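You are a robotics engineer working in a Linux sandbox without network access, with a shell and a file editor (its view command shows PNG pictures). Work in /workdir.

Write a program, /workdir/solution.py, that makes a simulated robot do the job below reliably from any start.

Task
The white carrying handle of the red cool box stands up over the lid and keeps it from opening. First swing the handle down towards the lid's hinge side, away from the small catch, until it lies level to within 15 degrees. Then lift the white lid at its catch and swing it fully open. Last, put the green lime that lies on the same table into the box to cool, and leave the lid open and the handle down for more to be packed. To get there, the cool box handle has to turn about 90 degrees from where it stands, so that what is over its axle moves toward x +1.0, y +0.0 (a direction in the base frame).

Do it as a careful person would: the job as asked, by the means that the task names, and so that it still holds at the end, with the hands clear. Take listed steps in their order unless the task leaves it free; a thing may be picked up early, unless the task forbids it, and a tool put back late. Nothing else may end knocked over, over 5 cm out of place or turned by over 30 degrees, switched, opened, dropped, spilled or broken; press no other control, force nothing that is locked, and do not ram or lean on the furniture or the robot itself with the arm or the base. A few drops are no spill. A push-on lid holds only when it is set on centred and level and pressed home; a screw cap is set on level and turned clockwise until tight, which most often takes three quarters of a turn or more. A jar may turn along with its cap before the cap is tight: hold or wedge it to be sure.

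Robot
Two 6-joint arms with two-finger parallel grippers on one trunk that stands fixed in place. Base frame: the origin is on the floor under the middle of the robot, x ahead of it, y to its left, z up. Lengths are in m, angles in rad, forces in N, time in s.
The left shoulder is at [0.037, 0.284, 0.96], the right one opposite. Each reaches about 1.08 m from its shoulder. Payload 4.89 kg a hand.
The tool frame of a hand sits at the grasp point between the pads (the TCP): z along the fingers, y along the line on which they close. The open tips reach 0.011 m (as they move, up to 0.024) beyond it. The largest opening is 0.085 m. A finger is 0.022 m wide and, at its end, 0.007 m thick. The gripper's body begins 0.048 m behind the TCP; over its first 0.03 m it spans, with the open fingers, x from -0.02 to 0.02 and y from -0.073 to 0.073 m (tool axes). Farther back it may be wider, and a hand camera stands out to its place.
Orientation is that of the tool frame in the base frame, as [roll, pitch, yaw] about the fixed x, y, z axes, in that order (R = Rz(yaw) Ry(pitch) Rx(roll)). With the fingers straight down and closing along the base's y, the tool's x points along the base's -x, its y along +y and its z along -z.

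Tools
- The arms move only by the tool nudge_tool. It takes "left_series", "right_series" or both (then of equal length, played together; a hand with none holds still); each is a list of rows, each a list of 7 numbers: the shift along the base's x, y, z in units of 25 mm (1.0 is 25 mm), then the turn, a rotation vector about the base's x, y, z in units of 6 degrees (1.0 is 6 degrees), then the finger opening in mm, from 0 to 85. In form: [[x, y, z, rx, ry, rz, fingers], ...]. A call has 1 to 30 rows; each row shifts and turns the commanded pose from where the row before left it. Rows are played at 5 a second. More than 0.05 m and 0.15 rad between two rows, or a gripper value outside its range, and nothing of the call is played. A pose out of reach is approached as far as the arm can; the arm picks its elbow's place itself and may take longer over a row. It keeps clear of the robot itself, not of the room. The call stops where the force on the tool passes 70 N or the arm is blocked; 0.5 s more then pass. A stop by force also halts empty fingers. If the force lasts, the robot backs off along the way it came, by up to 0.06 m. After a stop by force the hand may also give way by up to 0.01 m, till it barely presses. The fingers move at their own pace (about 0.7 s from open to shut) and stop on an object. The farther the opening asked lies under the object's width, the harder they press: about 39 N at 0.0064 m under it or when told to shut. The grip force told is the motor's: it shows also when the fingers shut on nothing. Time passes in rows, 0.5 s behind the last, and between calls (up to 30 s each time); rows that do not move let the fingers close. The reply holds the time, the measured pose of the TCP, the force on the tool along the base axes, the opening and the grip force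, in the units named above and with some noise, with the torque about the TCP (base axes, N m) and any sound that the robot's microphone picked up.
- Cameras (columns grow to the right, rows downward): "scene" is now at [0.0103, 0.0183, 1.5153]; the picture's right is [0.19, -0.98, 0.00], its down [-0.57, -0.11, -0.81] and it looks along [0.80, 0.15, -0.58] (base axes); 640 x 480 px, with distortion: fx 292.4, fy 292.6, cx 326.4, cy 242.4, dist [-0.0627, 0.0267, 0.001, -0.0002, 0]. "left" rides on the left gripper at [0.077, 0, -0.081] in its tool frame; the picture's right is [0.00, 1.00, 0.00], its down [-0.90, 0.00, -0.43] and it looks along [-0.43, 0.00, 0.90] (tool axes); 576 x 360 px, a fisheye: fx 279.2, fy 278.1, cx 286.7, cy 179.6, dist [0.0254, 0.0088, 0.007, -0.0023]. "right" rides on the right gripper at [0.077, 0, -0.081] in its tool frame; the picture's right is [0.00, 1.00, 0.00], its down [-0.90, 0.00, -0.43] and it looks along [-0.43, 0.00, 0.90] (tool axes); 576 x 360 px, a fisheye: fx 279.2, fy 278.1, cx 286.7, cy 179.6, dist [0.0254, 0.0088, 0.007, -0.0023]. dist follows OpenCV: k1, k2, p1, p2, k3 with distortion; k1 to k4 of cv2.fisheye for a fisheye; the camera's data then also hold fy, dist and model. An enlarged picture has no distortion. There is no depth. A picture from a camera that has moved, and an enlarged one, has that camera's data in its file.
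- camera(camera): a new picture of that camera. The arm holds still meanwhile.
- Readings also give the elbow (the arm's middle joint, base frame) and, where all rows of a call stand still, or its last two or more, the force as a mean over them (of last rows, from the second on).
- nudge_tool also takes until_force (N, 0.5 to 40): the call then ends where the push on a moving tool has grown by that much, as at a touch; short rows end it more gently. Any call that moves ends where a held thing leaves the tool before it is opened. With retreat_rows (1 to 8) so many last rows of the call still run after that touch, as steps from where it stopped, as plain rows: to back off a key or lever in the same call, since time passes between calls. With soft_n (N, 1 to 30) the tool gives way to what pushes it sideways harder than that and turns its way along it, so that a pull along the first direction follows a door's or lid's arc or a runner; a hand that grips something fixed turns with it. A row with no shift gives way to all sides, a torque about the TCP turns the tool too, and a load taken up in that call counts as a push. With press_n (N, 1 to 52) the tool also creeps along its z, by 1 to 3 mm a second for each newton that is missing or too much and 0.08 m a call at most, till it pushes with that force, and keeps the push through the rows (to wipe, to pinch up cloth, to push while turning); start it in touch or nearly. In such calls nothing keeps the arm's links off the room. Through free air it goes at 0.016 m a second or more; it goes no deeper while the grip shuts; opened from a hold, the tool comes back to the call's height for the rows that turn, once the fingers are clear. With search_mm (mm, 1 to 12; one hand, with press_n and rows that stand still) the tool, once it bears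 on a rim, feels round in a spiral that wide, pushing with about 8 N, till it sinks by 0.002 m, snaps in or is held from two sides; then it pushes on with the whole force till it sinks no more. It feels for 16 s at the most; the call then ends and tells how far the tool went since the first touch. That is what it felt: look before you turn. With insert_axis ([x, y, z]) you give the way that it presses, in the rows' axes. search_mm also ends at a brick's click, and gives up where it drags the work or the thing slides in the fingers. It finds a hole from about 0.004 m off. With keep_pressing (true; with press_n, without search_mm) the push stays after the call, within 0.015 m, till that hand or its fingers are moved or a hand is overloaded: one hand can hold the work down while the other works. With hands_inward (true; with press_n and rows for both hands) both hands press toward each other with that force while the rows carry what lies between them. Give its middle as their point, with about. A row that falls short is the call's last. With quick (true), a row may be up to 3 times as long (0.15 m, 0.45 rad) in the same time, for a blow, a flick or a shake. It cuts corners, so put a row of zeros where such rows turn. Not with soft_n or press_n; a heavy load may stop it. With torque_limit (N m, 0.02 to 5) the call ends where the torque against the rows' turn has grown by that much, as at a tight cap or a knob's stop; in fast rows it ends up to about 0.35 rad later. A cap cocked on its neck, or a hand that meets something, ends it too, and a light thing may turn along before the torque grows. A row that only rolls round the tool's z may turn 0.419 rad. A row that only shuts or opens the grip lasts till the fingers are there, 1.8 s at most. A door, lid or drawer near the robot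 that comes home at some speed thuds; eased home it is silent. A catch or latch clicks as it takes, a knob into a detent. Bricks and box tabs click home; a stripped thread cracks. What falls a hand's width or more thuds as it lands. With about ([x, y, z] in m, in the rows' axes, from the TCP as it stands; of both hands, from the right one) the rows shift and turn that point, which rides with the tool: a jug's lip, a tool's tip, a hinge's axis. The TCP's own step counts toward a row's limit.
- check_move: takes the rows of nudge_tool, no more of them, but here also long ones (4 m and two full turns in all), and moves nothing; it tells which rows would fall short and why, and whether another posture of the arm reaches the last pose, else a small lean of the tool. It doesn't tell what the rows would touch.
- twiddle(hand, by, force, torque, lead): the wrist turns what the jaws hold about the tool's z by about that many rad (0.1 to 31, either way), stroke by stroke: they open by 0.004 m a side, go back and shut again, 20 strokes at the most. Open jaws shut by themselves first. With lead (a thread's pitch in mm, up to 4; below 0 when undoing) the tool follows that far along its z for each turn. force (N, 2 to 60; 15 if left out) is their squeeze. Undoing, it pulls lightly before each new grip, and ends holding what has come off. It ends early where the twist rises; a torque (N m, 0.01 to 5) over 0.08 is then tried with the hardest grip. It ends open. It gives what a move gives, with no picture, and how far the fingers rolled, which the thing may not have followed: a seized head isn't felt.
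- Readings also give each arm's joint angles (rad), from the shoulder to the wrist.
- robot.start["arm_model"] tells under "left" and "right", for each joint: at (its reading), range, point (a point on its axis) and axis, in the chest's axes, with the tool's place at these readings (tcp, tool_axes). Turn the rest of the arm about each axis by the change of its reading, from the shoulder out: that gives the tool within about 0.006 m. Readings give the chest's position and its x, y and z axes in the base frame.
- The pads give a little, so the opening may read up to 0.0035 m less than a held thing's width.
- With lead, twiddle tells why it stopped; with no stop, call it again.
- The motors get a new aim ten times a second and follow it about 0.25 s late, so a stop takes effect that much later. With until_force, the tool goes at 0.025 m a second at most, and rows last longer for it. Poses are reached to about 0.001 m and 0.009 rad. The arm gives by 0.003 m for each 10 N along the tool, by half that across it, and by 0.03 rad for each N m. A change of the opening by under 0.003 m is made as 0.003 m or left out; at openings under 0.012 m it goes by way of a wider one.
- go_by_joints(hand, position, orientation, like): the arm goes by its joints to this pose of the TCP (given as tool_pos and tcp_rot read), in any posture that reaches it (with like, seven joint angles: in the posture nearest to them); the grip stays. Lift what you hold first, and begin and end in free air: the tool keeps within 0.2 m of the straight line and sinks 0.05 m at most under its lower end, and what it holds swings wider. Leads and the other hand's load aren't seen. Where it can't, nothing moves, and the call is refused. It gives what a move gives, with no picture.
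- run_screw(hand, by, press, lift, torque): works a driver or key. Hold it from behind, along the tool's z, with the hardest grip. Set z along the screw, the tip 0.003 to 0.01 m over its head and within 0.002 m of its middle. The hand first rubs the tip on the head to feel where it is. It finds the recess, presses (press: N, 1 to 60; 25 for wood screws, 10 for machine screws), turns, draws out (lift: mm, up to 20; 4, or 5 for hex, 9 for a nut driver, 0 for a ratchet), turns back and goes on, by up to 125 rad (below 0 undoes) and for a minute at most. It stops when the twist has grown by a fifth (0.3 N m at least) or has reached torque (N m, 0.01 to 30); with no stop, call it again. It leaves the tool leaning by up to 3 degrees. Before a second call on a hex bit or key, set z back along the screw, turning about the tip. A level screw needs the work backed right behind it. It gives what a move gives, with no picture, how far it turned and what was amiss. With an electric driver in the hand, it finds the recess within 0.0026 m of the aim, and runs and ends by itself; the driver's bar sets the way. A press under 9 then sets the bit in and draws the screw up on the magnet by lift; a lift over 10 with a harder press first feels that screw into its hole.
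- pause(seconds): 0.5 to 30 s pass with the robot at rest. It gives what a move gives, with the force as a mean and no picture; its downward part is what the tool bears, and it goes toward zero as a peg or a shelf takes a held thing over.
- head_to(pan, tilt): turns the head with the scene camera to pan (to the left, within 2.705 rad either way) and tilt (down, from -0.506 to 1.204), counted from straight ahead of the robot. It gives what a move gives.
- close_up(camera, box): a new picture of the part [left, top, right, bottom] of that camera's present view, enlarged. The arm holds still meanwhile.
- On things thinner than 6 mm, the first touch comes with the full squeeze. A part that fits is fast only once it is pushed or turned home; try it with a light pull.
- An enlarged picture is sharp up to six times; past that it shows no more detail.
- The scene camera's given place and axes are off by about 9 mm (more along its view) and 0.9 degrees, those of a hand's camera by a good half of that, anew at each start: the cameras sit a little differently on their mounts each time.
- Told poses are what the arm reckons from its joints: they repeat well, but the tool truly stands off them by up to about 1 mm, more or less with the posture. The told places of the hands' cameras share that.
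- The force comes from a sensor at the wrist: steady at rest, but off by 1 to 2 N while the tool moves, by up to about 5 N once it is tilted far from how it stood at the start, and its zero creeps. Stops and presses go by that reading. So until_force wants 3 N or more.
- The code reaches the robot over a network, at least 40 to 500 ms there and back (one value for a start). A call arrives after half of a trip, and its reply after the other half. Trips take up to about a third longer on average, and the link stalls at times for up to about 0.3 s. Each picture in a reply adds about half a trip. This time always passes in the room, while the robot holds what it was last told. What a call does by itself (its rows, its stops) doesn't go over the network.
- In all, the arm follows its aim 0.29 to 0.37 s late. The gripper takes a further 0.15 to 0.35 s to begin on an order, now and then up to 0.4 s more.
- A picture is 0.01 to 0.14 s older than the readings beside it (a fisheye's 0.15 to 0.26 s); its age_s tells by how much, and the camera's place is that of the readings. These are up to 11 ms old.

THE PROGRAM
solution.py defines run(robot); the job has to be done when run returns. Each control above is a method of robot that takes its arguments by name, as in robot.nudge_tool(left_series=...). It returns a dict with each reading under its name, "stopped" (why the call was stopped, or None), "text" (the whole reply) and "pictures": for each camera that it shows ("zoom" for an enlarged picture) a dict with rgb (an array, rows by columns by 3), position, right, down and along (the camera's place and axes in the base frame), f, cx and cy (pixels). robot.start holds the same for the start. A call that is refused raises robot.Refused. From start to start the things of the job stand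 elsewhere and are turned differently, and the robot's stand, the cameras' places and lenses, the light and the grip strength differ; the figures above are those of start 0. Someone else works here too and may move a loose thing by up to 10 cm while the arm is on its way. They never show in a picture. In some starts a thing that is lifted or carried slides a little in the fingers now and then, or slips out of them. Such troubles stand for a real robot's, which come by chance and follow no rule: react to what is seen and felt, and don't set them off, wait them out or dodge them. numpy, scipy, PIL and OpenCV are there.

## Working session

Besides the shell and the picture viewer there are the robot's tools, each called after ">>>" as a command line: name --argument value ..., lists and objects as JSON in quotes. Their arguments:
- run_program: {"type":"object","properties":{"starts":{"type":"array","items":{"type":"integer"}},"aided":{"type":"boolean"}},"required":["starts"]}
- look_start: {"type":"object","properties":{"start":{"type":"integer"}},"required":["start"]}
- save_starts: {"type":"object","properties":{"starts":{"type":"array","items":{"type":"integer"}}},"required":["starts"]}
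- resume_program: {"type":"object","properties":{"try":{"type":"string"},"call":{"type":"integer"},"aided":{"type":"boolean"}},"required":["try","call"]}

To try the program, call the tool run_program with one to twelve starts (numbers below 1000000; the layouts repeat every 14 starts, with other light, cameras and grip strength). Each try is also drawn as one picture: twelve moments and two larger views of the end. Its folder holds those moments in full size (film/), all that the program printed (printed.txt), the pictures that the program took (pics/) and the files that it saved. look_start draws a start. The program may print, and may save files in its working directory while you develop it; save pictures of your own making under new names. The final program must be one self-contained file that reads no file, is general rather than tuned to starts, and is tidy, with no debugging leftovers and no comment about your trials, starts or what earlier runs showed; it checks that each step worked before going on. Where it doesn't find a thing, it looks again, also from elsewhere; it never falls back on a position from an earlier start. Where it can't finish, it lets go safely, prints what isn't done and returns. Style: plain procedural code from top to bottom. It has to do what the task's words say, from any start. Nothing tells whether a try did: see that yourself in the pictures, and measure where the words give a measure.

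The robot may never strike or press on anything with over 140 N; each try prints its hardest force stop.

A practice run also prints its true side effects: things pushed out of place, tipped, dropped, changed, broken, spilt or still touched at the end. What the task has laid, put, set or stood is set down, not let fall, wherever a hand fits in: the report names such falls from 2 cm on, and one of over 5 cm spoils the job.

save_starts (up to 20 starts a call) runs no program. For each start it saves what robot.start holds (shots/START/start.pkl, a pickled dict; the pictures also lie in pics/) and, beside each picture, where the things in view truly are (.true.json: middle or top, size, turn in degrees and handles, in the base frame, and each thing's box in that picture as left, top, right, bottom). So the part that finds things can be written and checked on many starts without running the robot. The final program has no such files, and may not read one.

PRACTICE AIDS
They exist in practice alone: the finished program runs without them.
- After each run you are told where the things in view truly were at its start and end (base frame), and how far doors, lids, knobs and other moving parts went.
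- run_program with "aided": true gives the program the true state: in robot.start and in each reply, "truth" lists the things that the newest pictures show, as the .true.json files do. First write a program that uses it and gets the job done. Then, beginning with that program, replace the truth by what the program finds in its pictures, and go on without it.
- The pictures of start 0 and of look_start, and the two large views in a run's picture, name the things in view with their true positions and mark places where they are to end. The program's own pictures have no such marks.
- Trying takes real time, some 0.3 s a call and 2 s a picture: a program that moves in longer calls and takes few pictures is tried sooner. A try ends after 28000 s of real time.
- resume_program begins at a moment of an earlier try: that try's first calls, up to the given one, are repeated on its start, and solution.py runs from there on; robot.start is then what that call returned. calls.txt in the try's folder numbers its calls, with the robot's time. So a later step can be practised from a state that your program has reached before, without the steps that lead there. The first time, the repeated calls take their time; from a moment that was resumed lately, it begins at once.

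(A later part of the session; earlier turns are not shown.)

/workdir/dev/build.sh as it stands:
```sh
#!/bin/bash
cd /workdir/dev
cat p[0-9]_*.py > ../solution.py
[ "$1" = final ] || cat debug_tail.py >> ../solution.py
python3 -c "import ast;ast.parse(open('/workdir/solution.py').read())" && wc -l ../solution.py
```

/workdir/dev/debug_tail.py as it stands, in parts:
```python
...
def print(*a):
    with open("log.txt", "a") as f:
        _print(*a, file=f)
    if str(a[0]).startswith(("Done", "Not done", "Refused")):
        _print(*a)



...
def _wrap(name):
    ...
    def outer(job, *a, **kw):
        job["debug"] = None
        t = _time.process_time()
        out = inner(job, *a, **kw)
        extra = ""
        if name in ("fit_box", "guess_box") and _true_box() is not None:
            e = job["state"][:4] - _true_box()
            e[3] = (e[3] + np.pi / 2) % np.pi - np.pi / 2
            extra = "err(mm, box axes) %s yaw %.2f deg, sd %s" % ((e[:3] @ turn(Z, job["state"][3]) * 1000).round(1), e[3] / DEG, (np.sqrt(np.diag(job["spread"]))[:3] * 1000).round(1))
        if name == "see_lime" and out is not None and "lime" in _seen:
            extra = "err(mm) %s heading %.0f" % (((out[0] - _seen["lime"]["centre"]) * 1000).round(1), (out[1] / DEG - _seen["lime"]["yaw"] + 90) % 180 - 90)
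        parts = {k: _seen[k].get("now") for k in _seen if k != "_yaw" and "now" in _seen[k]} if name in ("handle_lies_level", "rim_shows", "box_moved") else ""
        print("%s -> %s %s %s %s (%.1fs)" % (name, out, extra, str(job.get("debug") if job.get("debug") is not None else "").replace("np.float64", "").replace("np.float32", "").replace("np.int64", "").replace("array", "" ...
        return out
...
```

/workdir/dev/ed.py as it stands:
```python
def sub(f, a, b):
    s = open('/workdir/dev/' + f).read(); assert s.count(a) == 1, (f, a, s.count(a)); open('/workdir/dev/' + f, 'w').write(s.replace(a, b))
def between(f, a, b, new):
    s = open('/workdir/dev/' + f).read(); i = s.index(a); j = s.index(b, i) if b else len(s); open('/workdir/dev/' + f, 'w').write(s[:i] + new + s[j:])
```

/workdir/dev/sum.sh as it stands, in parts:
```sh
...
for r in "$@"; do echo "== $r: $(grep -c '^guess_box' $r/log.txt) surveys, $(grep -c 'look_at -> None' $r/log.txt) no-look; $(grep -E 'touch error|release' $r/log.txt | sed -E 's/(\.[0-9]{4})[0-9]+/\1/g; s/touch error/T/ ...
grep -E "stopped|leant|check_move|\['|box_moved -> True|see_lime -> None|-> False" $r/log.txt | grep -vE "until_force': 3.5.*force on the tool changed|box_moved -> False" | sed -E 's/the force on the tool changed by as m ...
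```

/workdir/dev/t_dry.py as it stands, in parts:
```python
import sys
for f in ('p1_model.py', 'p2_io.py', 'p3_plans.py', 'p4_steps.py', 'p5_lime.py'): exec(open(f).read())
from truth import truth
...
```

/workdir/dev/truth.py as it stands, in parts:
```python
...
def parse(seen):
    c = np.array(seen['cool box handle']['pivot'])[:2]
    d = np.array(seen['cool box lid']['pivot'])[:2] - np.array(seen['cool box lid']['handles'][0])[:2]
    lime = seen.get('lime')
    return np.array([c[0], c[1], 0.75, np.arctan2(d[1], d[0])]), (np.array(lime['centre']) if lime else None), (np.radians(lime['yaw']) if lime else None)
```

>>> run_program --starts '[42,43,44,45,60,47,48,49,50,51,52,55]' --aided true

```text
start 42: the program ran to its end; ended at 375 s after 180 calls; force stops 0; side effects: none; picture: runs/022_start42/film.png
truly, at the start (base frame, m): cool box handle middle [0.576, 0.195, 1.124], turned to 0.0 degrees (shut -96.0, open 96.0); cool box lid middle [0.575, 0.192, 1.075], turned to -0.0 degrees (shut 0.0, open 105.0); lime middle [0.654, -0.297, 0.773], turned -150.0 degrees; cool box middle [0.576, 0.192, 0.894], turned -91.0 degrees
truly, at the end (base frame, m): cool box handle middle [0.712, 0.192, 0.974], turned to -96.0 degrees (shut -96.0, open 96.0); cool box lid middle [0.774, 0.189, 1.157], turned to 105.0 degrees (shut 0.0, open 105.0); lime middle [0.522, 0.189, 0.799], turned -32.0 degrees; cool box middle [0.576, 0.192, 0.894], turned -91.0 degrees
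truly, parts that move: cool box handle turns from -96 (shut) to 96 (open) degrees: 0 at the start, -96 to 0 on the way, -96 at the end; cool box lid turns from 0 (shut) to 105 (open) degrees: -0 at the start, -0 to 105 on the way, 105 at the end
Done: the handle is down, the lid is open and the lime is in the box.

start 43: the program ran to its end; ended at 440 s after 219 calls; force stops 0; side effects: none; picture: runs/022_start43/film.png
truly, at the start (base frame, m): cool box handle middle [0.556, 0.21, 1.124], turned to 0.0 degrees (shut -96.0, open 96.0); cool box lid middle [0.555, 0.207, 1.075], turned to -0.0 degrees (shut 0.0, open 105.0); lime middle [0.761, -0.291, 0.773], turned -129.0 degrees; cool box middle [0.556, 0.207, 0.894], turned -79.0 degrees
truly, at the end (base frame, m): cool box handle middle [0.689, 0.235, 0.974], turned to -96.0 degrees (shut -96.0, open 96.0); cool box lid middle [0.751, 0.245, 1.157], turned to 105.0 degrees (shut 0.0, open 105.0); lime middle [0.495, 0.205, 0.797], turned 3.0 degrees; cool box middle [0.556, 0.207, 0.894], turned -79.0 degrees
truly, parts that move: cool box handle turns from -96 (shut) to 96 (open) degrees: 0 at the start, -96 to 0 on the way, -96 at the end; cool box lid turns from 0 (shut) to 105 (open) degrees: -0 at the start, -0 to 105 on the way, 105 at the end
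Done: the handle is down, the lid is open and the lime is in the box.

start 44: the program ran to its end; ended at 425 s after 177 calls; force stops 0; side effects: none; picture: runs/022_start44/film.png
truly, at the start (base frame, m): cool box handle middle [0.664, 0.174, 1.124], turned to 0.0 degrees (shut -96.0, open 96.0); cool box lid middle [0.664, 0.171, 1.075], turned to -0.0 degrees (shut 0.0, open 105.0); lime middle [0.564, -0.3, 0.773], turned 84.0 degrees; cool box middle [0.665, 0.171, 0.894], turned -71.0 degrees
truly, at the end (base frame, m): cool box handle middle [0.793, 0.219, 0.974], turned to -96.0 degrees (shut -96.0, open 96.0); cool box lid middle [0.853, 0.237, 1.157], turned to 105.0 degrees (shut 0.0, open 105.0); lime middle [0.646, 0.156, 0.799], turned 93.0 degrees; cool box middle [0.666, 0.171, 0.894], turned -71.0 degrees
truly, parts that move: cool box handle turns from -96 (shut) to 96 (open) degrees: 0 at the start, -96 to 0 on the way, -96 at the end; cool box lid turns from 0 (shut) to 105 (open) degrees: -0 at the start, -0 to 105 on the way, 105 at the end
Done: the handle is down, the lid is open and the lime is in the box.

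start 45: the program ran to its end; ended at 348 s after 163 calls; force stops 0; side effects: none; picture: runs/022_start45/film.png
truly, at the start (base frame, m): cool box handle middle [0.532, 0.145, 1.124], turned to 0.0 degrees (shut -96.0, open 96.0); cool box lid middle [0.53, 0.143, 1.075], turned to -0.0 degrees (shut 0.0, open 105.0); lime middle [0.637, -0.129, 0.773], turned 64.0 degrees; cool box middle [0.531, 0.143, 0.894], turned -105.0 degrees
truly, at the end (base frame, m): cool box handle middle [0.663, 0.11, 0.974], turned to -96.0 degrees (shut -96.0, open 96.0); cool box lid middle [0.723, 0.092, 1.157], turned to 105.0 degrees (shut 0.0, open 105.0); lime middle [0.51, 0.146, 0.799], turned 151.0 degrees; cool box middle [0.532, 0.143, 0.894], turned -105.0 degrees
truly, parts that move: cool box handle turns from -96 (shut) to 96 (open) degrees: 0 at the start, -96 to 0 on the way, -96 at the end; cool box lid turns from 0 (shut) to 105 (open) degrees: -0 at the start, -0 to 105 on the way, 105 at the end
Done: the handle is down, the lid is open and the lime is in the box.

start 60: the program ran to its end; ended at 333 s after 160 calls; force stops 0; side effects: none; picture: runs/022_start60/film.png
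truly, at the start (base frame, m): cool box handle middle [0.603, 0.228, 1.124], turned to 0.0 degrees (shut -96.0, open 96.0); cool box lid middle [0.606, 0.227, 1.075], turned to -0.0 degrees (shut 0.0, open 105.0); lime middle [0.753, -0.18, 0.773], turned 166.0 degrees; cool box middle [0.606, 0.228, 0.894], turned -4.0 degrees
truly, at the end (base frame, m): cool box handle middle [0.613, 0.363, 0.974], turned to -96.0 degrees (shut -96.0, open 96.0); cool box lid middle [0.621, 0.426, 1.157], turned to 105.0 degrees (shut 0.0, open 105.0); lime middle [0.594, 0.194, 0.8], turned 51.0 degrees; cool box middle [0.606, 0.228, 0.894], turned -4.0 degrees
truly, parts that move: cool box handle turns from -96 (shut) to 96 (open) degrees: 0 at the start, -96 to 0 on the way, -96 at the end; cool box lid turns from 0 (shut) to 105 (open) degrees: -0 at the start, -0 to 105 on the way, 105 at the end
Done: the handle is down, the lid is open and the lime is in the box.

start 47: the program ran to its end; ended at 398 s after 183 calls; force stops 0; side effects: none; picture: runs/022_start47/film.png
truly, at the start (base frame, m): cool box handle middle [0.619, 0.235, 1.124], turned to 0.0 degrees (shut -96.0, open 96.0); cool box lid middle [0.618, 0.232, 1.075], turned to -0.0 degrees (shut 0.0, open 105.0); lime middle [0.566, -0.144, 0.773], turned 38.0 degrees; cool box middle [0.619, 0.232, 0.894], turned -89.0 degrees
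truly, at the end (base frame, m): cool box handle middle [0.755, 0.236, 0.974], turned to -96.0 degrees (shut -96.0, open 96.0); cool box lid middle [0.817, 0.234, 1.157], turned to 105.0 degrees (shut 0.0, open 105.0); lime middle [0.594, 0.177, 0.799], turned 132.0 degrees; cool box middle [0.619, 0.232, 0.894], turned -89.0 degrees
truly, parts that move: cool box handle turns from -96 (shut) to 96 (open) degrees: 0 at the start, -96 to 0 on the way, -96 at the end; cool box lid turns from 0 (shut) to 105 (open) degrees: -0 at the start, -0 to 105 on the way, 105 at the end
Done: the handle is down, the lid is open and the lime is in the box.

start 48: the program ran to its end; ended at 432 s after 222 calls; force stops 0; side effects: none; picture: runs/022_start48/film.png
truly, at the start (base frame, m): cool box handle middle [0.622, 0.195, 1.124], turned to 0.0 degrees (shut -96.0, open 96.0); cool box lid middle [0.622, 0.193, 1.075], turned to -0.0 degrees (shut 0.0, open 105.0); lime middle [0.569, -0.195, 0.773], turned 131.0 degrees; cool box middle [0.623, 0.193, 0.894], turned -75.0 degrees
truly, at the end (base frame, m): cool box handle middle [0.755, 0.232, 0.974], turned to -96.0 degrees (shut -96.0, open 96.0); cool box lid middle [0.816, 0.246, 1.157], turned to 105.0 degrees (shut 0.0, open 105.0); lime middle [0.623, 0.161, 0.798], turned -107.0 degrees; cool box middle [0.625, 0.193, 0.894], turned -75.0 degrees
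truly, parts that move: cool box handle turns from -96 (shut) to 96 (open) degrees: 0 at the start, -96 to 0 on the way, -96 at the end; cool box lid turns from 0 (shut) to 105 (open) degrees: -0 at the start, -0 to 105 on the way, 105 at the end
Done: the handle is down, the lid is open and the lime is in the box.

start 49: the program ran to its end; ended at 397 s after 190 calls; force stops 0; side effects: none; picture: runs/022_start49/film.png
truly, at the start (base frame, m): cool box handle middle [0.55, 0.011, 1.124], turned to 0.0 degrees (shut -96.0, open 96.0); cool box lid middle [0.549, 0.008, 1.075], turned to -0.0 degrees (shut 0.0, open 105.0); lime middle [0.548, -0.289, 0.773], turned -177.0 degrees; cool box middle [0.55, 0.008, 0.894], turned -91.0 degrees
truly, at the end (base frame, m): cool box handle middle [0.686, 0.009, 0.974], turned to -96.0 degrees (shut -96.0, open 96.0); cool box lid middle [0.748, 0.005, 1.157], turned to 105.0 degrees (shut 0.0, open 105.0); lime middle [0.531, 0.028, 0.799], turned -111.0 degrees; cool box middle [0.55, 0.008, 0.894], turned -91.0 degrees
truly, parts that move: cool box handle turns from -96 (shut) to 96 (open) degrees: 0 at the start, -96 to 0 on the way, -96 at the end; cool box lid turns from 0 (shut) to 105 (open) degrees: -0 at the start, -0 to 105 on the way, 105 at the end
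Done: the handle is down, the lid is open and the lime is in the box.

start 50: the program ran to its end; ended at 378 s after 172 calls; force stops 0; side effects: none; picture: runs/022_start50/film.png
truly, at the start (base frame, m): cool box handle middle [0.64, 0.236, 1.124], turned to 0.0 degrees (shut -96.0, open 96.0); cool box lid middle [0.64, 0.234, 1.075], turned to -0.0 degrees (shut 0.0, open 105.0); lime middle [0.555, -0.325, 0.773], turned 59.0 degrees; cool box middle [0.641, 0.234, 0.894], turned -71.0 degrees
truly, at the end (base frame, m): cool box handle middle [0.769, 0.281, 0.974], turned to -96.0 degrees (shut -96.0, open 96.0); cool box lid middle [0.829, 0.3, 1.157], turned to 105.0 degrees (shut 0.0, open 105.0); lime middle [0.634, 0.191, 0.799], turned 136.0 degrees; cool box middle [0.642, 0.234, 0.894], turned -71.0 degrees
truly, parts that move: cool box handle turns from -96 (shut) to 96 (open) degrees: 0 at the start, -96 to 0 on the way, -96 at the end; cool box lid turns from 0 (shut) to 105 (open) degrees: -0 at the start, -0 to 105 on the way, 105 at the end
Done: the handle is down, the lid is open and the lime is in the box.

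start 51: the program ran to its end; ended at 419 s after 181 calls; force stops 0; side effects: none; picture: runs/022_start51/film.png
truly, at the start (base frame, m): cool box handle middle [0.586, 0.218, 1.124], turned to 0.0 degrees (shut -96.0, open 96.0); cool box lid middle [0.585, 0.215, 1.075], turned to -0.0 degrees (shut 0.0, open 105.0); lime middle [0.476, -0.198, 0.773], turned 68.0 degrees; cool box middle [0.586, 0.215, 0.894], turned -92.0 degrees
truly, at the end (base frame, m): cool box handle middle [0.722, 0.213, 0.974], turned to -96.0 degrees (shut -96.0, open 96.0); cool box lid middle [0.784, 0.209, 1.157], turned to 105.0 degrees (shut 0.0, open 105.0); lime middle [0.559, 0.155, 0.799], turned 102.0 degrees; cool box middle [0.586, 0.215, 0.894], turned -92.0 degrees
truly, parts that move: cool box handle turns from -96 (shut) to 96 (open) degrees: 0 at the start, -96 to 0 on the way, -96 at the end; cool box lid turns from 0 (shut) to 105 (open) degrees: -0 at the start, -0 to 105 on the way, 105 at the end
Done: the handle is down, the lid is open and the lime is in the box.

start 52: the program ran to its end; ended at 513 s after 217 calls; force stops 0; side effects: none; picture: runs/022_start52/film.png
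truly, at the start (base frame, m): cool box handle middle [0.577, 0.27, 1.124], turned to 0.0 degrees (shut -96.0, open 96.0); cool box lid middle [0.577, 0.268, 1.075], turned to -0.0 degrees (shut 0.0, open 105.0); lime middle [0.478, -0.17, 0.773], turned 136.0 degrees; cool box middle [0.578, 0.268, 0.894], turned -74.0 degrees
truly, at the end (base frame, m): cool box handle middle [0.708, 0.309, 0.974], turned to -96.0 degrees (shut -96.0, open 96.0); cool box lid middle [0.769, 0.324, 1.157], turned to 105.0 degrees (shut 0.0, open 105.0); lime middle [0.561, 0.213, 0.797], turned 95.0 degrees; cool box middle [0.578, 0.268, 0.894], turned -74.0 degrees
truly, parts that move: cool box handle turns from -96 (shut) to 96 (open) degrees: 0 at the start, -96 to 0 on the way, -96 at the end; cool box lid turns from 0 (shut) to 105 (open) degrees: -0 at the start, -0 to 105 on the way, 105 at the end
Done: the handle is down, the lid is open and the lime is in the box.

start 55: the program ran to its end; ended at 333 s after 146 calls; force stops 0; side effects: none; picture: runs/022_start55/film.png
truly, at the start (base frame, m): cool box handle middle [0.489, 0.039, 1.124], turned to 0.0 degrees (shut -96.0, open 96.0); cool box lid middle [0.487, 0.036, 1.075], turned to -0.0 degrees (shut 0.0, open 105.0); lime middle [0.391, -0.317, 0.773], turned 78.0 degrees; cool box middle [0.488, 0.036, 0.894], turned -104.0 degrees
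truly, at the end (base frame, m): cool box handle middle [0.62, 0.005, 0.974], turned to -96.0 degrees (shut -96.0, open 96.0); cool box lid middle [0.68, -0.013, 1.157], turned to 105.0 degrees (shut 0.0, open 105.0); lime middle [0.456, 0.046, 0.799], turned 130.0 degrees; cool box middle [0.488, 0.036, 0.894], turned -104.0 degrees
truly, parts that move: cool box handle turns from -96 (shut) to 96 (open) degrees: 0 at the start, -96 to 0 on the way, -96 at the end; cool box lid turns from 0 (shut) to 105 (open) degrees: -0 at the start, -0 to 105 on the way, 105 at the end
Done: the handle is down, the lid is open and the lime is in the box.
```

```bash
cd /workdir; for r in runs/022_start*; do echo "== $r $(grep FAULT $r/log.txt) surveys $(grep -c '^guess_box' $r/log.txt)"; grep -E "stopped|leant|check_move|\['|box_moved -> True|see_lime -> None|-> False|SLIP|slipped" $r/log.txt | grep -vE "until_force': 3.5.*force on the tool changed|box_moved -> False" | sed -E 's/the force on the tool changed by as much as was asked.*the /FORCE /; s/np.float64//g' | cut -c1-240; done
```

```text
== runs/022_start42 FAULT ('box', 3, [0.0, 0.08, 0, 0.0]) surveys 4
   t 61.7 left rows 23 {'until_force': 8} pos [0.7652, 0.2272, 1.0639] F [3.1, -0.4, -0.3] w 0.0851 g 0.0 stopped in row 8 (left hand): FORCE c 
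box_moved -> True   {'cool box handle': -96.0, 'cool box lid': 105.0} (0.2s)
see_lime -> None    (0.0s)
== runs/022_start43 FAULT ('slip', 1, 0.6) surveys 4
SLIP at [ 0.755  -0.2929  0.8162]
The lime slipped out of the fingers.
see_lime -> None    (0.0s)
== runs/022_start44 FAULT ('box', 3, [0.07, 0.04, 0, 0.0]) surveys 4
box_moved -> True   {'cool box handle': -96.0, 'cool box lid': 105.0} (0.2s)
see_lime -> None    (0.0s)
== runs/022_start45 FAULT ('lime', 3, array([0.02, 0.  , 0.  ])) surveys 3
== runs/022_start47 FAULT ('box', 3, [0.02, 0.06, 0, 0.0]) surveys 4
box_moved -> True   {'cool box handle': -96.0, 'cool box lid': 105.0} (0.2s)
see_lime -> None    (0.0s)
== runs/022_start48 FAULT ('slip', 2, 0.5) surveys 4
SLIP at [ 0.5758 -0.1138  1.0843]
   t 269.2 left rows 1  pos [0.5758, -0.1138, 1.0844] F [-1.0, -0.1, -1.4] w 0.0599 g 0.1  ['heard: thud']
The lime slipped out of the fingers.
see_lime -> None    (0.0s)
== runs/022_start49 FAULT ('box', 1, [0.07, 0.05, 0, 0.2]) surveys 4
box_moved -> True   {'cool box handle': 0.0, 'cool box lid': -0.0} (0.2s)
handle_lies_level -> False   {'cool box handle': 0.0, 'cool box lid': -0.0} (0.0s)
handle_lies_level -> False   {'cool box handle': 0.0, 'cool box lid': -0.0} (0.0s)
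== runs/022_start50 FAULT ('box', 2, [0.08, 0.0, 0, 0.0]) surveys 4
   t 132.8 left rows 30 {'until_force': 12} pos [0.5216, 0.2696, 1.106] F [-0.9, 1.2, 1.9] w 0.086 g 0.0 stopped in row 12 (left hand): FORCE  
rim_shows -> False   {'cool box handle': -96.0, 'cool box lid': -0.0} (0.0s)
rim_shows -> False   {'cool box handle': -96.0, 'cool box lid': -0.0} (0.0s)
rim_shows -> False   {'cool box handle': -96.0, 'cool box lid': -0.0} (0.0s)
== runs/022_start51 FAULT ('box', 2, [0.0, 0.09, 0, 0.0]) surveys 4
box_moved -> True   {'cool box handle': -96.0, 'cool box lid': -0.0} (0.2s)
rim_shows -> False   {'cool box handle': -96.0, 'cool box lid': -0.0} (0.0s)
rim_shows -> False   {'cool box handle': -96.0, 'cool box lid': -0.0} (0.0s)
rim_shows -> False   {'cool box handle': -96.0, 'cool box lid': -0.0} (0.0s)
== runs/022_start52 FAULT ('slip', 3, 0.15) surveys 4
SLIP at [ 0.526  -0.116   1.1323]
   t 319.2 left rows 1  pos [0.5259, -0.1163, 1.1327] F [-1.2, 1.2, -0.5] w 0.0605 g 0.1  ['heard: thud']
The lime slipped out of the fingers.
see_lime -> None    (0.0s)
== runs/022_start55 FAULT ('none',) surveys 3
== runs/022_start60 FAULT ('lime', 2, array([-0.07, -0.06,  0.  ])) surveys 3
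```

View /workdir/runs/022_start50/film.png

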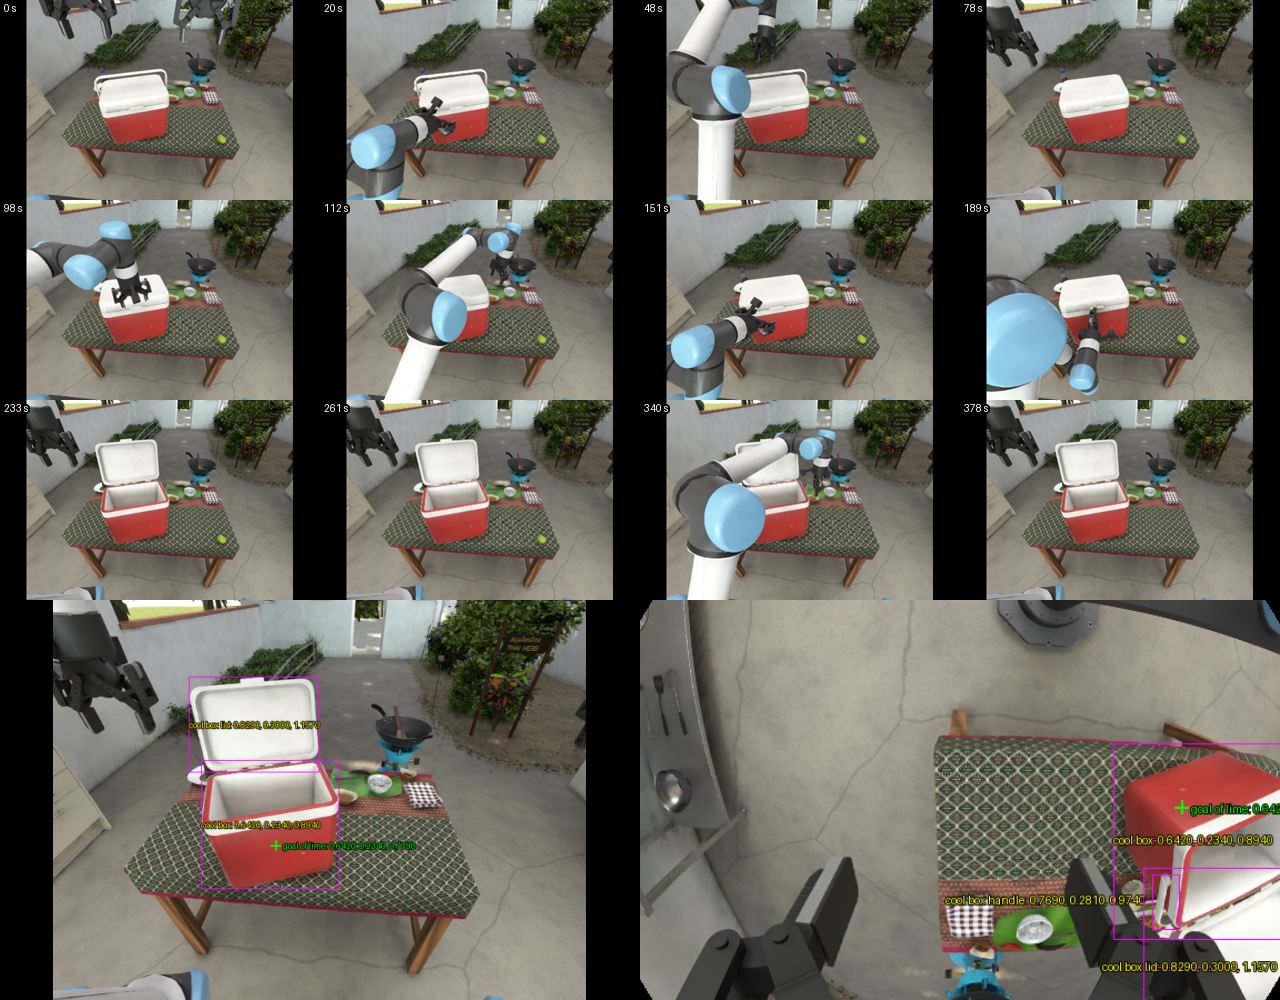

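```bash
cd /workdir; sed -n 12,26p runs/022_start42/log.txt | cut -c1-420; echo; grep -n "until_force': 8" runs/019_start100/log.txt | head -4 | cut -c1-420; python3 - <<'EOF'
import sys; sys.path.insert(0,'/workdir')
import importlib.util, numpy as np
src=''.join(open(f'/workdir/dev/{f}').read() for f in ['p1_model.py','p2_io.py','p3_plans.py'])
g={}; exec(src,g)
np.set_printoptions(precision=4,suppress=True)
box=np.array([0.576,0.192,0.75,-1*np.pi/180])
rd={h+"_joint angles":np.insert(g['REST'],2,0) for h in g['HANDS']}
job={"reading":rd,"state":np.r_[box,np.zeros(18)],"handle":0.0,"lid":0.0}
h,p,f=g['handle_plans'](job)[0]
print(h); print(np.c_[p, f[:,:,2]])
EOF
```

```text
fit_box -> 0.9916666666666667 err(mm, box axes) [-0.9 -0.4 -1.6] yaw 0.12 deg, sd [1.8 0.5 2.6]   (0.2s)
   t 25.0 left rows 20  pos [0.5488, -0.0906, 1.0919] F [0.5, 0.8, 0.8] w 0.0851 g 0.1  
look_at -> left    (0.1s)
fit_box -> 0.8620689655172413 err(mm, box axes) [-1.2 -0.7 -1.1] yaw -0.05 deg, sd [0.4 0.4 0.6]   (0.1s)
   t 32.3 left rows 24  pos [0.3903, 0.3817, 1.3355] F [0.5, 0.2, 0.2] w 0.0851 g 0.2  
   t 44.4 left rows 24 {'until_force': 12} pos [0.5781, 0.2168, 1.2491] F [0.6, -0.4, -0.1] w 0.0851 g 0.1  
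fit_box -> 0.9666666666666667 err(mm, box axes) [-1.1 -0.5 -1.1] yaw -0.16 deg, sd [0.8 1.2 0.6]   (0.1s)
box_moved -> False   {'cool box handle': 0.0, 'cool box lid': -0.0} (0.2s)
   t 57.6 left rows 30 {'until_force': 8} pos [0.7252, 0.2279, 1.1304] F [1.2, 0.1, 0.7] w 0.0851 g 0.0  
   t 61.7 left rows 23 {'until_force': 8} pos [0.7652, 0.2272, 1.0639] F [3.1, -0.4, -0.3] w 0.0851 g 0.0 stopped in row 8 (left hand): the force on the tool changed by as much as was asked; the c 
   t 63.3 left rows 4  pos [0.7725, 0.2016, 1.1292] F [1.1, -0.1, 0.1] w 0.0851 g 0.1  
   t 70.2 left rows 30  pos [0.5264, 0.3732, 1.3279] F [0.6, 0.1, -0.3] w 0.0851 g 0.1  
   t 73.8 left rows 14  pos [0.3907, 0.3813, 1.3353] F [0.1, 0.5, -0.4] w 0.0851 g 0.0  
   t 79.6 left rows 24  pos [0.5571, -0.0861, 1.0979] F [0.8, 0.4, 0.5] w 0.0851 g 0.0  
look_at -> left    (0.1s)

20:   t 50.6 left rows 30 {'until_force': 8} pos [0.7723, 0.3004, 1.1449] F [0.5, -0.2, 0.7] w 0.0852 g 0.0  
21:   t 59.6 left rows 25 {'until_force': 8} pos [0.8379, 0.3234, 0.9683] F [0.0, 0.1, -0.2] w 0.0852 g 0.1 stopped in row 20 (left hand): the force on the tool changed by as much as was asked; the  
73:   t 199.3 left rows 5 {'until_force': 8} pos [0.5507, -0.2943, 0.8399] F [-0.1, -0.2, 0.6] w 0.0852 g 0.1  
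75:   t 203.8 left rows 4 {'until_force': 8} pos [0.5627, -0.2967, 0.7804] F [-0.6, -0.1, 0.8] w 0.0852 g 0.0  
left
[[ 0.5793  0.218   1.2498 -0.2621  0.2444 -0.9336]
 [ 0.5793  0.218   1.1608 -0.2621  0.2444 -0.9336]
 [ 0.6006  0.2177  1.1582 -0.2621  0.2444 -0.9336]
 [ 0.6305  0.2172  1.1555 -0.2621  0.2444 -0.9336]
 [ 0.6396  0.217   1.1724 -0.2621  0.2444 -0.9336]
 [ 0.6574  0.2262  1.171  -0.14    0.3299 -0.9336]
 [ 0.6788  0.2292  1.1679  0.0063  0.3583 -0.9336]
 [ 0.6958  0.2289  1.1574  0.0063  0.3583 -0.9336]
 [ 0.7117  0.2286  1.1452 -0.0022  0.3585 -0.9335]
 [ 0.7265  0.2284  1.1311 -0.0274  0.3589 -0.933 ]
 [ 0.7396  0.2282  1.1146 -0.0526  0.3593 -0.9317]
 [ 0.751   0.228   1.0962 -0.0777  0.3598 -0.9298]
 [ 0.7607  0.2278  1.0767 -0.1028  0.3602 -0.9272]
 [ 0.7692  0.2276  1.0563 -0.1278  0.3607 -0.9239]
 [ 0.7756  0.2275  1.0351 -0.1527  0.3611 -0.9199]
 [ 0.7801  0.2274  1.0144 -0.1775  0.3615 -0.9153]
 [ 0.7827  0.2274  0.9939 -0.2022  0.362  -0.91  ]
 [ 0.7821  0.2274  0.9735 -0.2267  0.3624 -0.904 ]
 [ 0.7795  0.2275  0.9534 -0.251   0.3628 -0.8974]
 [ 0.7872  0.2273  0.9512 -0.251   0.3628 -0.8974]
 [ 0.8043  0.227   1.0108 -0.251   0.3628 -0.8974]]
```

```bash
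cd /workdir/dev; ./build.sh final; python3 - <<'EOF'
import ast,re
s=open('/workdir/solution.py').read()
t=ast.parse(s)
defs=[n.name for n in t.body if isinstance(n,ast.FunctionDef)]
consts=[x.id for n in t.body if isinstance(n,ast.Assign) for tg in n.targets for x in ast.walk(tg) if isinstance(x,ast.Name)]
names=[n.id for n in ast.walk(t) if isinstance(n,ast.Name) and isinstance(n.ctx,ast.Load)]
print('unused:',[d for d in defs+consts if d not in names])
for f in [n for n in ast.walk(t) if isinstance(n,ast.FunctionDef)]:
    st={n.id for n in ast.walk(f) if isinstance(n,ast.Name) and isinstance(n.ctx,ast.Store)}|{a.arg for a in f.args.args}
    ld={n.id for n in ast.walk(f) if isinstance(n,ast.Name) and isinstance(n.ctx,ast.Load)}
    if st-ld-{'_'}: print(f.name, st-ld)
print(re.findall(r'.*(?:debug|truth|open\(|trial|start \d).*',s))
EOF
sed -n 1,48p ../solution.py; sed -n '/the box.s steps/,$p' ../solution.py
```

```text
1051 ../solution.py
unused: ['run']
put_lime_in {'attempt'}
['    trial = dict(job)', '    share = fit_box(trial, [take(job, "scene"), take(job, other(hand))], slack=0.05)', '    change = (trial["state"] - job["state"])[[0, 1, 3]] * [1, 1, HALF_LENGTH]', '    doubt = np.sqrt(np.diag(trial["spread"])[[0, 1, 3]]) * [1, 1, HALF_LENGTH]', 'def lid_is_open(job):', '    if attempt and lid_is_open(job):', '            return lid_is_open(job)', '    elif not (lid_is_open(job) or carry_out(job, open_lid)):']
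"""Swing the cool box's handle down, open its lid by the catch and set the lime into the box.

The box's frame has its origin on the table under the box's middle, x from the catch to the
hinge, y along the hinge and z up. A box pose is [x, y, table height, yaw] in the base frame.

All that is known of the scene is kept in the dict `job`. Its "state" is the box's pose followed
by the errors of the three cameras' mounts, and its "spread" is the covariance of that.
"""
import itertools

import cv2
import numpy as np
from scipy.optimize import least_squares
from scipy.spatial.transform import Rotation

X, Y, Z = np.eye(3)
DEG = np.pi / 180
HANDS = ("left", "right")
CAMERAS = ("scene", "left", "right")

# The left arm (the right one is its mirror image), in m and rad.
SHOULDER = np.array([0.06, 0.42, 0.96])
UPPER_ARM, FOREARM, SIDE_STEP, WRIST_LINK, HAND_LENGTH = 0.425, 0.392, 0.134, 0.1, 0.242
JOINT_LOW = np.array([-2.9, -1.1, 0.25, -1.1, 0.25, -3.0])
JOINT_HIGH = np.array([2.9, 1.9, 2.83, 4.73, 2.88, 3.0])
REST = np.array([-0.3, -0.3, 1.3, 1.0, 1.57, -0.3])

# The hand, and where the parts of an arm begin among the balls that cover it.
HAND_CAMERA = np.array([0.077, 0.0, -0.081])
HAND_CAMERA_AXES = np.array([[0.0, 1.0, 0.0], [-0.9, 0.0, -0.436], [-0.436, 0.0, 0.9]])
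FINGER_HALF, FINGER_THICK, WIDE_OPEN = 0.011, 0.007, 0.085
MID_FOREARM, WRIST, GRIPPER, FINGERS = 17, 25, 42, 54

# How far the cameras may sit off their told places and axes, and the least share of an outline that has to fit.
MOUNT_ERROR = np.array([0.004, 0.004, 0.008] + [0.009] * 3 + ([0.003, 0.003, 0.0045] + [0.005] * 3) * 2)
GOOD_FIT = 0.5

# The cool box and the lime.
HALF_DEPTH, HALF_LENGTH, BAND, RIM, FLOOR = 0.128, 0.185, 0.254, 0.288, 0.027
HINGE = np.array([0.130, 0.0, 0.289])
LID_THICK, LID_OPEN = 0.072, 105 * DEG
CATCH_OUT, CATCH_THICK, FORK_WIDE = 0.014, 0.0105, 0.034
AXLE = np.array([0.0, 0.0, 0.238])
BAR_RADIUS, BAR_HALF_WIDTH, BAR_HALF_THICK, LEG_SIDE, HANDLE_DOWN = 0.185, 0.012, 0.005, 0.198, 96 * DEG
LIME_RADIUS, LIME_LENGTH, LIME_DEPTH, LIME_RELEASE, LIME_GRIP, RIM_GAP = 0.0235, 0.06, 0.008, 0.06, 5.0, 0.004


# ---------------------------------------------------------------- geometry
# ---------------------------------------------------------------- the box's steps

def find_box(job):
    """Place the box roughly, turning the head until it shows. Its x stays on the side where it was."""
    pan, tilt = job["robot"].start["head pan, tilt"]
    ahead = job["state"][3]
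    for aside, down in ((0, 0), (0, 0.3), (0.6, 0.1), (-0.6, 0.1), (1.2, 0.1), (-1.2, 0.1)):
        job["reading"] = job["robot"].head_to(pan=pan + aside, tilt=min(tilt + down, 1.2))
        picture = take(job, "scene")
        if guess_box(job, picture):
            job["state"][3] = ahead + (job["state"][3] - ahead + np.pi / 2) % np.pi - np.pi / 2
            fit_box(job, [picture] + [take(job, hand) for hand in HANDS])
            return True
    return False


def view_side(job, heading, distance, hands=HANDS, unlike=None):
    """A hand camera's picture of the box's side that faces this heading in its frame, or None."""
    wall = turn(Z, heading) @ X * [HALF_DEPTH, HALF_LENGTH, 0] + 0.21 * Z
    eyes = eyes_round(job, wall, heading, distance, (35, 45, 25, 55))
    hand = look_at(job, to_base(job["state"], wall), eyes, hands, unlike)
    return hand and take(job, hand)


def view_ends(job, hands=HANDS):
    """Pictures of the box's ends, one at a time, the robot's right one first."""
    headings = sorted((-np.pi / 2, np.pi / 2), key=lambda heading: np.sin(heading + job["state"][3]))
    for heading, hand in itertools.product(headings, hands):
        picture = view_side(job, heading, 0.27, [hand])
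        if picture:
            yield picture


def survey(job):
    """Measure the box from the side that has the catch and from an end.

    One hand's camera takes all the views, the first one both ways up, so that its mount's error cancels.
    """
    if not (find_box(job) and rest(job)):
        return False
    for _ in range(2):
        hands, unlike = HANDS, None
        for slack in (0.01, 0.0):
            front = view_side(job, np.pi, 0.32, hands, unlike)
            if front:
                if fit_box(job, [front, take(job, "scene")], slack) <= GOOD_FIT:
                    return False
                job["catch known"] = job["catch known"] or catch_shows(job, front["camera"])
                hands, unlike = [front["camera"]], np.array(front["right"])
        if job["catch known"]:
            end = next(view_ends(job, hands), None)
            return not end or fit_box(job, [end]) > GOOD_FIT
        job["state"][3] += np.pi
    return False


def box_moved(job, hand):
    """Whether the head's and the idle hand's cameras show the box elsewhere than it was measured."""
    trial = dict(job)
    share = fit_box(trial, [take(job, "scene"), take(job, other(hand))], slack=0.05)
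    change = (trial["state"] - job["state"])[[0, 1, 3]] * [1, 1, HALF_LENGTH]
    doubt = np.sqrt(np.diag(trial["spread"])[[0, 1, 3]]) * [1, 1, HALF_LENGTH]
    return 0 < share <= GOOD_FIT or np.any(np.abs(change) > 0.005 + 3 * doubt)


def handle_is_down(job):
    job["handle"] = HANDLE_DOWN if any(handle_lies_level(job, picture) for picture in view_ends(job)) else 0.0
    return job["handle"] == HANDLE_DOWN


def lower_handle(job, attempt):
    """Tip the handle over toward the hinge, let it down on a finger and see that it lies level."""
    if attempt and handle_is_down(job):
        return True
    for hand, points, frames in handle_plans(job)[attempt:][:12:2]:
        if rest(job) and approach(job, hand, points[0], frames[0]) and in_reach(job, hand, points, frames):
            if box_moved(job, hand):
                return False
            if not follow(job, hand, points, frames, until_force=8):
                draw_back(job, hand, 0.07)
            return rest(job) and handle_is_down(job)
        if job["reading"]["stopped"]:
            break
    return False


def feel_catch(job, hand, way):
    """Touch the lid's front and then the catch's top, and put the box's pose right by that. False if one is missed."""
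    ahead = turn(Z, job["state"][3]) @ X
    point, frame = fork_pose(*way[:3], FORK_WIDE, [-HALF_DEPTH - 0.002, 0, HINGE[2] + CATCH_THICK])
    touching, frame = to_base(job["state"], point), turn(Z, job["state"][3]) @ frame
    if not follow(job, hand, [touching - 0.008 * ahead + 0.009 * Z], [frame], 0.01, until_force=5):
        return False
    if shift(job, hand, 0.024 * ahead, 0.002, until_force=3.5):
        return False
    shift(job, hand, -0.002 * ahead)
    if shift(job, hand, -0.022 * Z, 0.002, until_force=3.5):
        return False
    error = pose_now(job, hand)[0] - touching
    job["state"][:3] += (error @ ahead) * ahead + error[2] * Z
    job["spread"][2], job["spread"][:, 2] = 0, 0
    job["spread"][2, 2] = 0.0005**2
    return True


def swing_lid(job, hand, way):
    """Swing the lid open with the catch between the fingers. If it resists, ease it shut again."""
    points, frames, openings, _ = lid_path(*way)
    points, frames = to_base(job["state"], points), turn(Z, job["state"][3]) @ frames
    if follow(job, hand, points, frames, openings=openings, until_force=14):
        job["lid"], job["opening"][hand] = LID_OPEN, openings[-1]
    else:
        back = slice(np.argmin(np.linalg.norm(points - pose_now(job, hand)[0], axis=1)), None, -1)
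        follow(job, hand, points[back], frames[back], openings=openings[back], until_force=25)


def lid_is_open(job):
    job["lid"] = LID_OPEN if any(rim_shows(job, take(job, camera)) for camera in CAMERAS) else 0.0
    return job["lid"] == LID_OPEN


def open_lid(job, attempt):
    """Open the lid by its catch and see that it stays open."""
    if attempt and lid_is_open(job):
        return True
    for hand, way in lid_plans(job)[attempt:][:24:4]:
        points, frames = lid_path(*way)[:2]
        points, frames = to_base(job["state"], points), turn(Z, job["state"][3]) @ frames
        before = points[0] - 0.05 * frames[0, :, 2]
        if rest(job) and approach(job, hand, before, frames[0]) and in_reach(job, hand, points, frames):
            if box_moved(job, hand):
                return False
            set_fingers(job, hand, FORK_WIDE)
            if feel_catch(job, hand, way):
                swing_lid(job, hand, way)
            draw_back(job, hand, 0.045)
            rest(job)
            set_fingers(job, hand, WIDE_OPEN)
            return lid_is_open(job)
        if job["reading"]["stopped"]:
            break
    return False


# ---------------------------------------------------------------- the lime's steps

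def look_down_at(job, spot, height):
    """A hand camera's picture of a spot from about this high above it, or None."""
    toward_robot = unit(-spot * [1, 1, 0])
    eyes = spot + height * np.array([Z + share * toward_robot + aside * np.cross(Z, toward_robot)
                                     for share in (0, 0.1, 0.3, 0.6) for aside in (0, 0.2, -0.2)])
    hand = look_at(job, spot, eyes)
    return hand and take(job, hand)


def lime_in_box(job, picture):
    lime = picture and see_lime(job, picture, job["state"][2] + FLOOR + LIME_RADIUS)
    return bool(lime) and oblong_distance(*to_box(job["state"], lime[0])[:2], 0.09, 0.145, 0.02) < 0


def find_lime(job):
    """The lime's middle and heading on the table, looking all round the box if need be; or None."""
    around = [[0, -0.35, 0], [-0.25, 0, 0], [0, 0.35, 0], [0.25, -0.3, 0], [0.25, 0.3, 0], [0, -0.6, 0]]
    from_here = (take(job, camera) for camera in CAMERAS[::-1])
    from_elsewhere = (look_down_at(job, spot, 0.45) for spot in to_base(job["state"], around))
    for picture in itertools.chain(from_here, from_elsewhere):
        lime = picture and see_lime(job, picture, job["state"][2] + LIME_RADIUS)
        if lime and oblong_distance(*to_box(job["state"], lime[0])[:2], 0.12, 0.177, 0.03) > 0:
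            return lime
    return None


def grip_lime(job, hand):
    """Close by small steps until the fingers press lightly, so as not to crush the lime. False if they are empty."""
    while job["reading"][hand + "_grasp_force"] < LIME_GRIP:
        if job["opening"][hand] < 0.034:
            return False
        set_fingers(job, hand, min(job["opening"][hand] - 0.0032, 0.0592))
    return True


def hover_over(job, ways, lime):
    """Bring a hand over the lime, by preference the one that reaches deeper into the box. Returns that hand, or None."""
    plans = [(merit - 1200 * ways[hand][0][-1, 2], hand, point, frame)
             for hand in HANDS if ways[hand] for merit, point, frame in grasp_plans(job, hand, *lime)[:15:3]]
    for _, hand, point, frame in sorted(plans, key=lambda plan: -plan[0]):
        if approach(job, hand, point - 0.14 * frame[:, 2], frame):
            return hand
        if job["reading"]["stopped"]:
            break
    return None


def pick_lime(job, ways):
    """Take the lime, looking again on the way in, since it may be moved. Returns the hand that holds it, or None."""
    lime = None
    for tries in range(8):
        lime = lime or (rest(job) and find_lime(job))
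        hand = lime and hover_over(job, ways, lime)
        if not hand or box_moved(job, hand):
            return None
        frame = pose_now(job, hand)[1]
        for back in (0.06, 0.0, None):
            settle(job)
            expected, lime = lime, see_lime(job, take(job, hand), job["state"][2] + LIME_RADIUS, near=lime[0])
            if not lime or np.linalg.norm(lime[0] - expected[0]) > 0.012:
                break
            if back == 0.06 and abs(np.sin(lime[1] - expected[1])) > 0.25 + 0.15 * tries:
                break
            if back is None:
                if grip_lime(job, hand):
                    job["taken"] = (hand, *pose_now(job, hand))
                    return hand
                set_fingers(job, hand, WIDE_OPEN)
            elif not follow(job, hand, [lime[0] - (LIME_DEPTH + back) * frame[:, 2]], [frame], until_force=8):
                draw_back(job, hand, 0.08)
                return None
        if back != 0.06:
            draw_back(job, hand, 0.08)
    return None


def set_lime_down(job, hand, points, frames):
    """Carry the lime over the box, lower it as far as it goes, let go there and come back up."""
    draw_back(job, hand, 0.06, 0.01)
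    point, frame = pose_now(job, hand)
    if grip_lime(job, hand):
        travel(job, hand, joints_for(hand, np.r_[point[:2], points[0, 2]], frame), 0.025)
    if not (grip_lime(job, hand) and travel(job, hand, joints_for(hand, points[0], frames[0]), 0.025)):
        return
    if not grip_lime(job, hand) or box_moved(job, hand) or not in_reach(job, hand, points, frames):
        return
    if follow(job, hand, points[:-2], frames[:-2], until_force=8):
        follow(job, hand, points[-2:], frames[-2:], 0.003, until_force=3.5)
    point = pose_now(job, hand)[0]
    if point[2] < job["state"][2] + FLOOR + LIME_RADIUS + LIME_DEPTH + 0.04:
        set_fingers(job, hand, max(LIME_RELEASE, job["reading"][hand + "_gripper_width"] + 0.012))
        job["taken"] = None
    above = points[:, 2] > min(point[2] + 0.003, points[1, 2])
    follow(job, hand, points[above][::-1], frames[above][::-1], 0.015)


def let_go(job):
    """Set the lime back where it was taken if a hand still has it, then open the hands and draw them clear."""
    if job["taken"] and not grip_lime(job, job["taken"][0]):
        print("The lime slipped out of the fingers.")
    elif job["taken"]:
        hand, point, frame = job["taken"]
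        if not travel(job, hand, joints_for(hand, point - 0.06 * frame[:, 2], frame), 0.025):
            return
        follow(job, hand, [point], [frame], 0.004, until_force=4)
        set_fingers(job, hand, WIDE_OPEN)
        draw_back(job, hand, 0.08)
    job["taken"] = None
    rest(job)
    for hand in HANDS:
        if job["opening"][hand] < WIDE_OPEN:
            set_fingers(job, hand, WIDE_OPEN)


def put_lime_in(job, attempt):
    """Put the lime into the box and see that it lies there."""
    ways = {hand: lowering_plan(job, hand) for hand in HANDS}
    hand = pick_lime(job, ways)
    if hand:
        set_lime_down(job, hand, *ways[hand])
        if not job["taken"] and lime_in_box(job, take(job, hand)):
            return True
        let_go(job)
    return not job["taken"] and lime_in_box(job, look_down_at(job, to_base(job["state"], [0, 0, FLOOR]), 0.45))


# ---------------------------------------------------------------- the job

def carry_out(job, step):
    """Try a step a few times, measuring the box before each try and clearing the hands after it. True once it worked."""
    for attempt in range(5):
        done = False
        try:
            done = survey(job) and rest(job) and step(job, attempt)
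        except job["robot"].Refused as refusal:
            print("Refused:", refusal)
        try:
            let_go(job)
        except job["robot"].Refused as refusal:
            print("Refused:", refusal)
        if done:
            return True
    return False


def run(robot):
    job = {"robot": robot, "reading": robot.start, "state": np.zeros(22), "spread": np.eye(22), "catch known": False,
           "handle": 0.0, "lid": 0.0, "opening": dict.fromkeys(HANDS, WIDE_OPEN), "taken": None}
    if not carry_out(job, lower_handle):
        print("Not done: the handle is not down, the lid is not open and the lime is not in the box.")
    elif not carry_out(job, open_lid):
        print("Not done: the lid is not open and the lime is not in the box.")
    elif not carry_out(job, put_lime_in):
        print("Not done: the lime is not in the box.")
    elif not (lid_is_open(job) or carry_out(job, open_lid)):
        print("Not done: the lid did not stay open.")
    else:
        print("Done: the handle is down, the lid is open and the lime is in the box.")
```

```bash
cd /workdir/dev; sed -i 's/\btrial\b/refit/g' p4_steps.py && python3 - <<'EOF'
import sys; sys.path.insert(0, '/workdir/dev')
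from ed import sub
sub('p5_lime.py', '''        for back in (0.06, 0.0, None):
''', '''        # Look from above, from half way in and from the grasp itself; begin again if the lime lies otherwise.
        for back in (0.06, 0.0, None):
''')
EOF
./build.sh final; md5sum ../solution.py; grep -c . ../solution.py; grep -nE "debug|truth|trial|FAULT" ../solution.py
```

```text
1052 ../solution.py
6f56f41c73c3dddf1d631d38e1067cb8  ../solution.py
844
```

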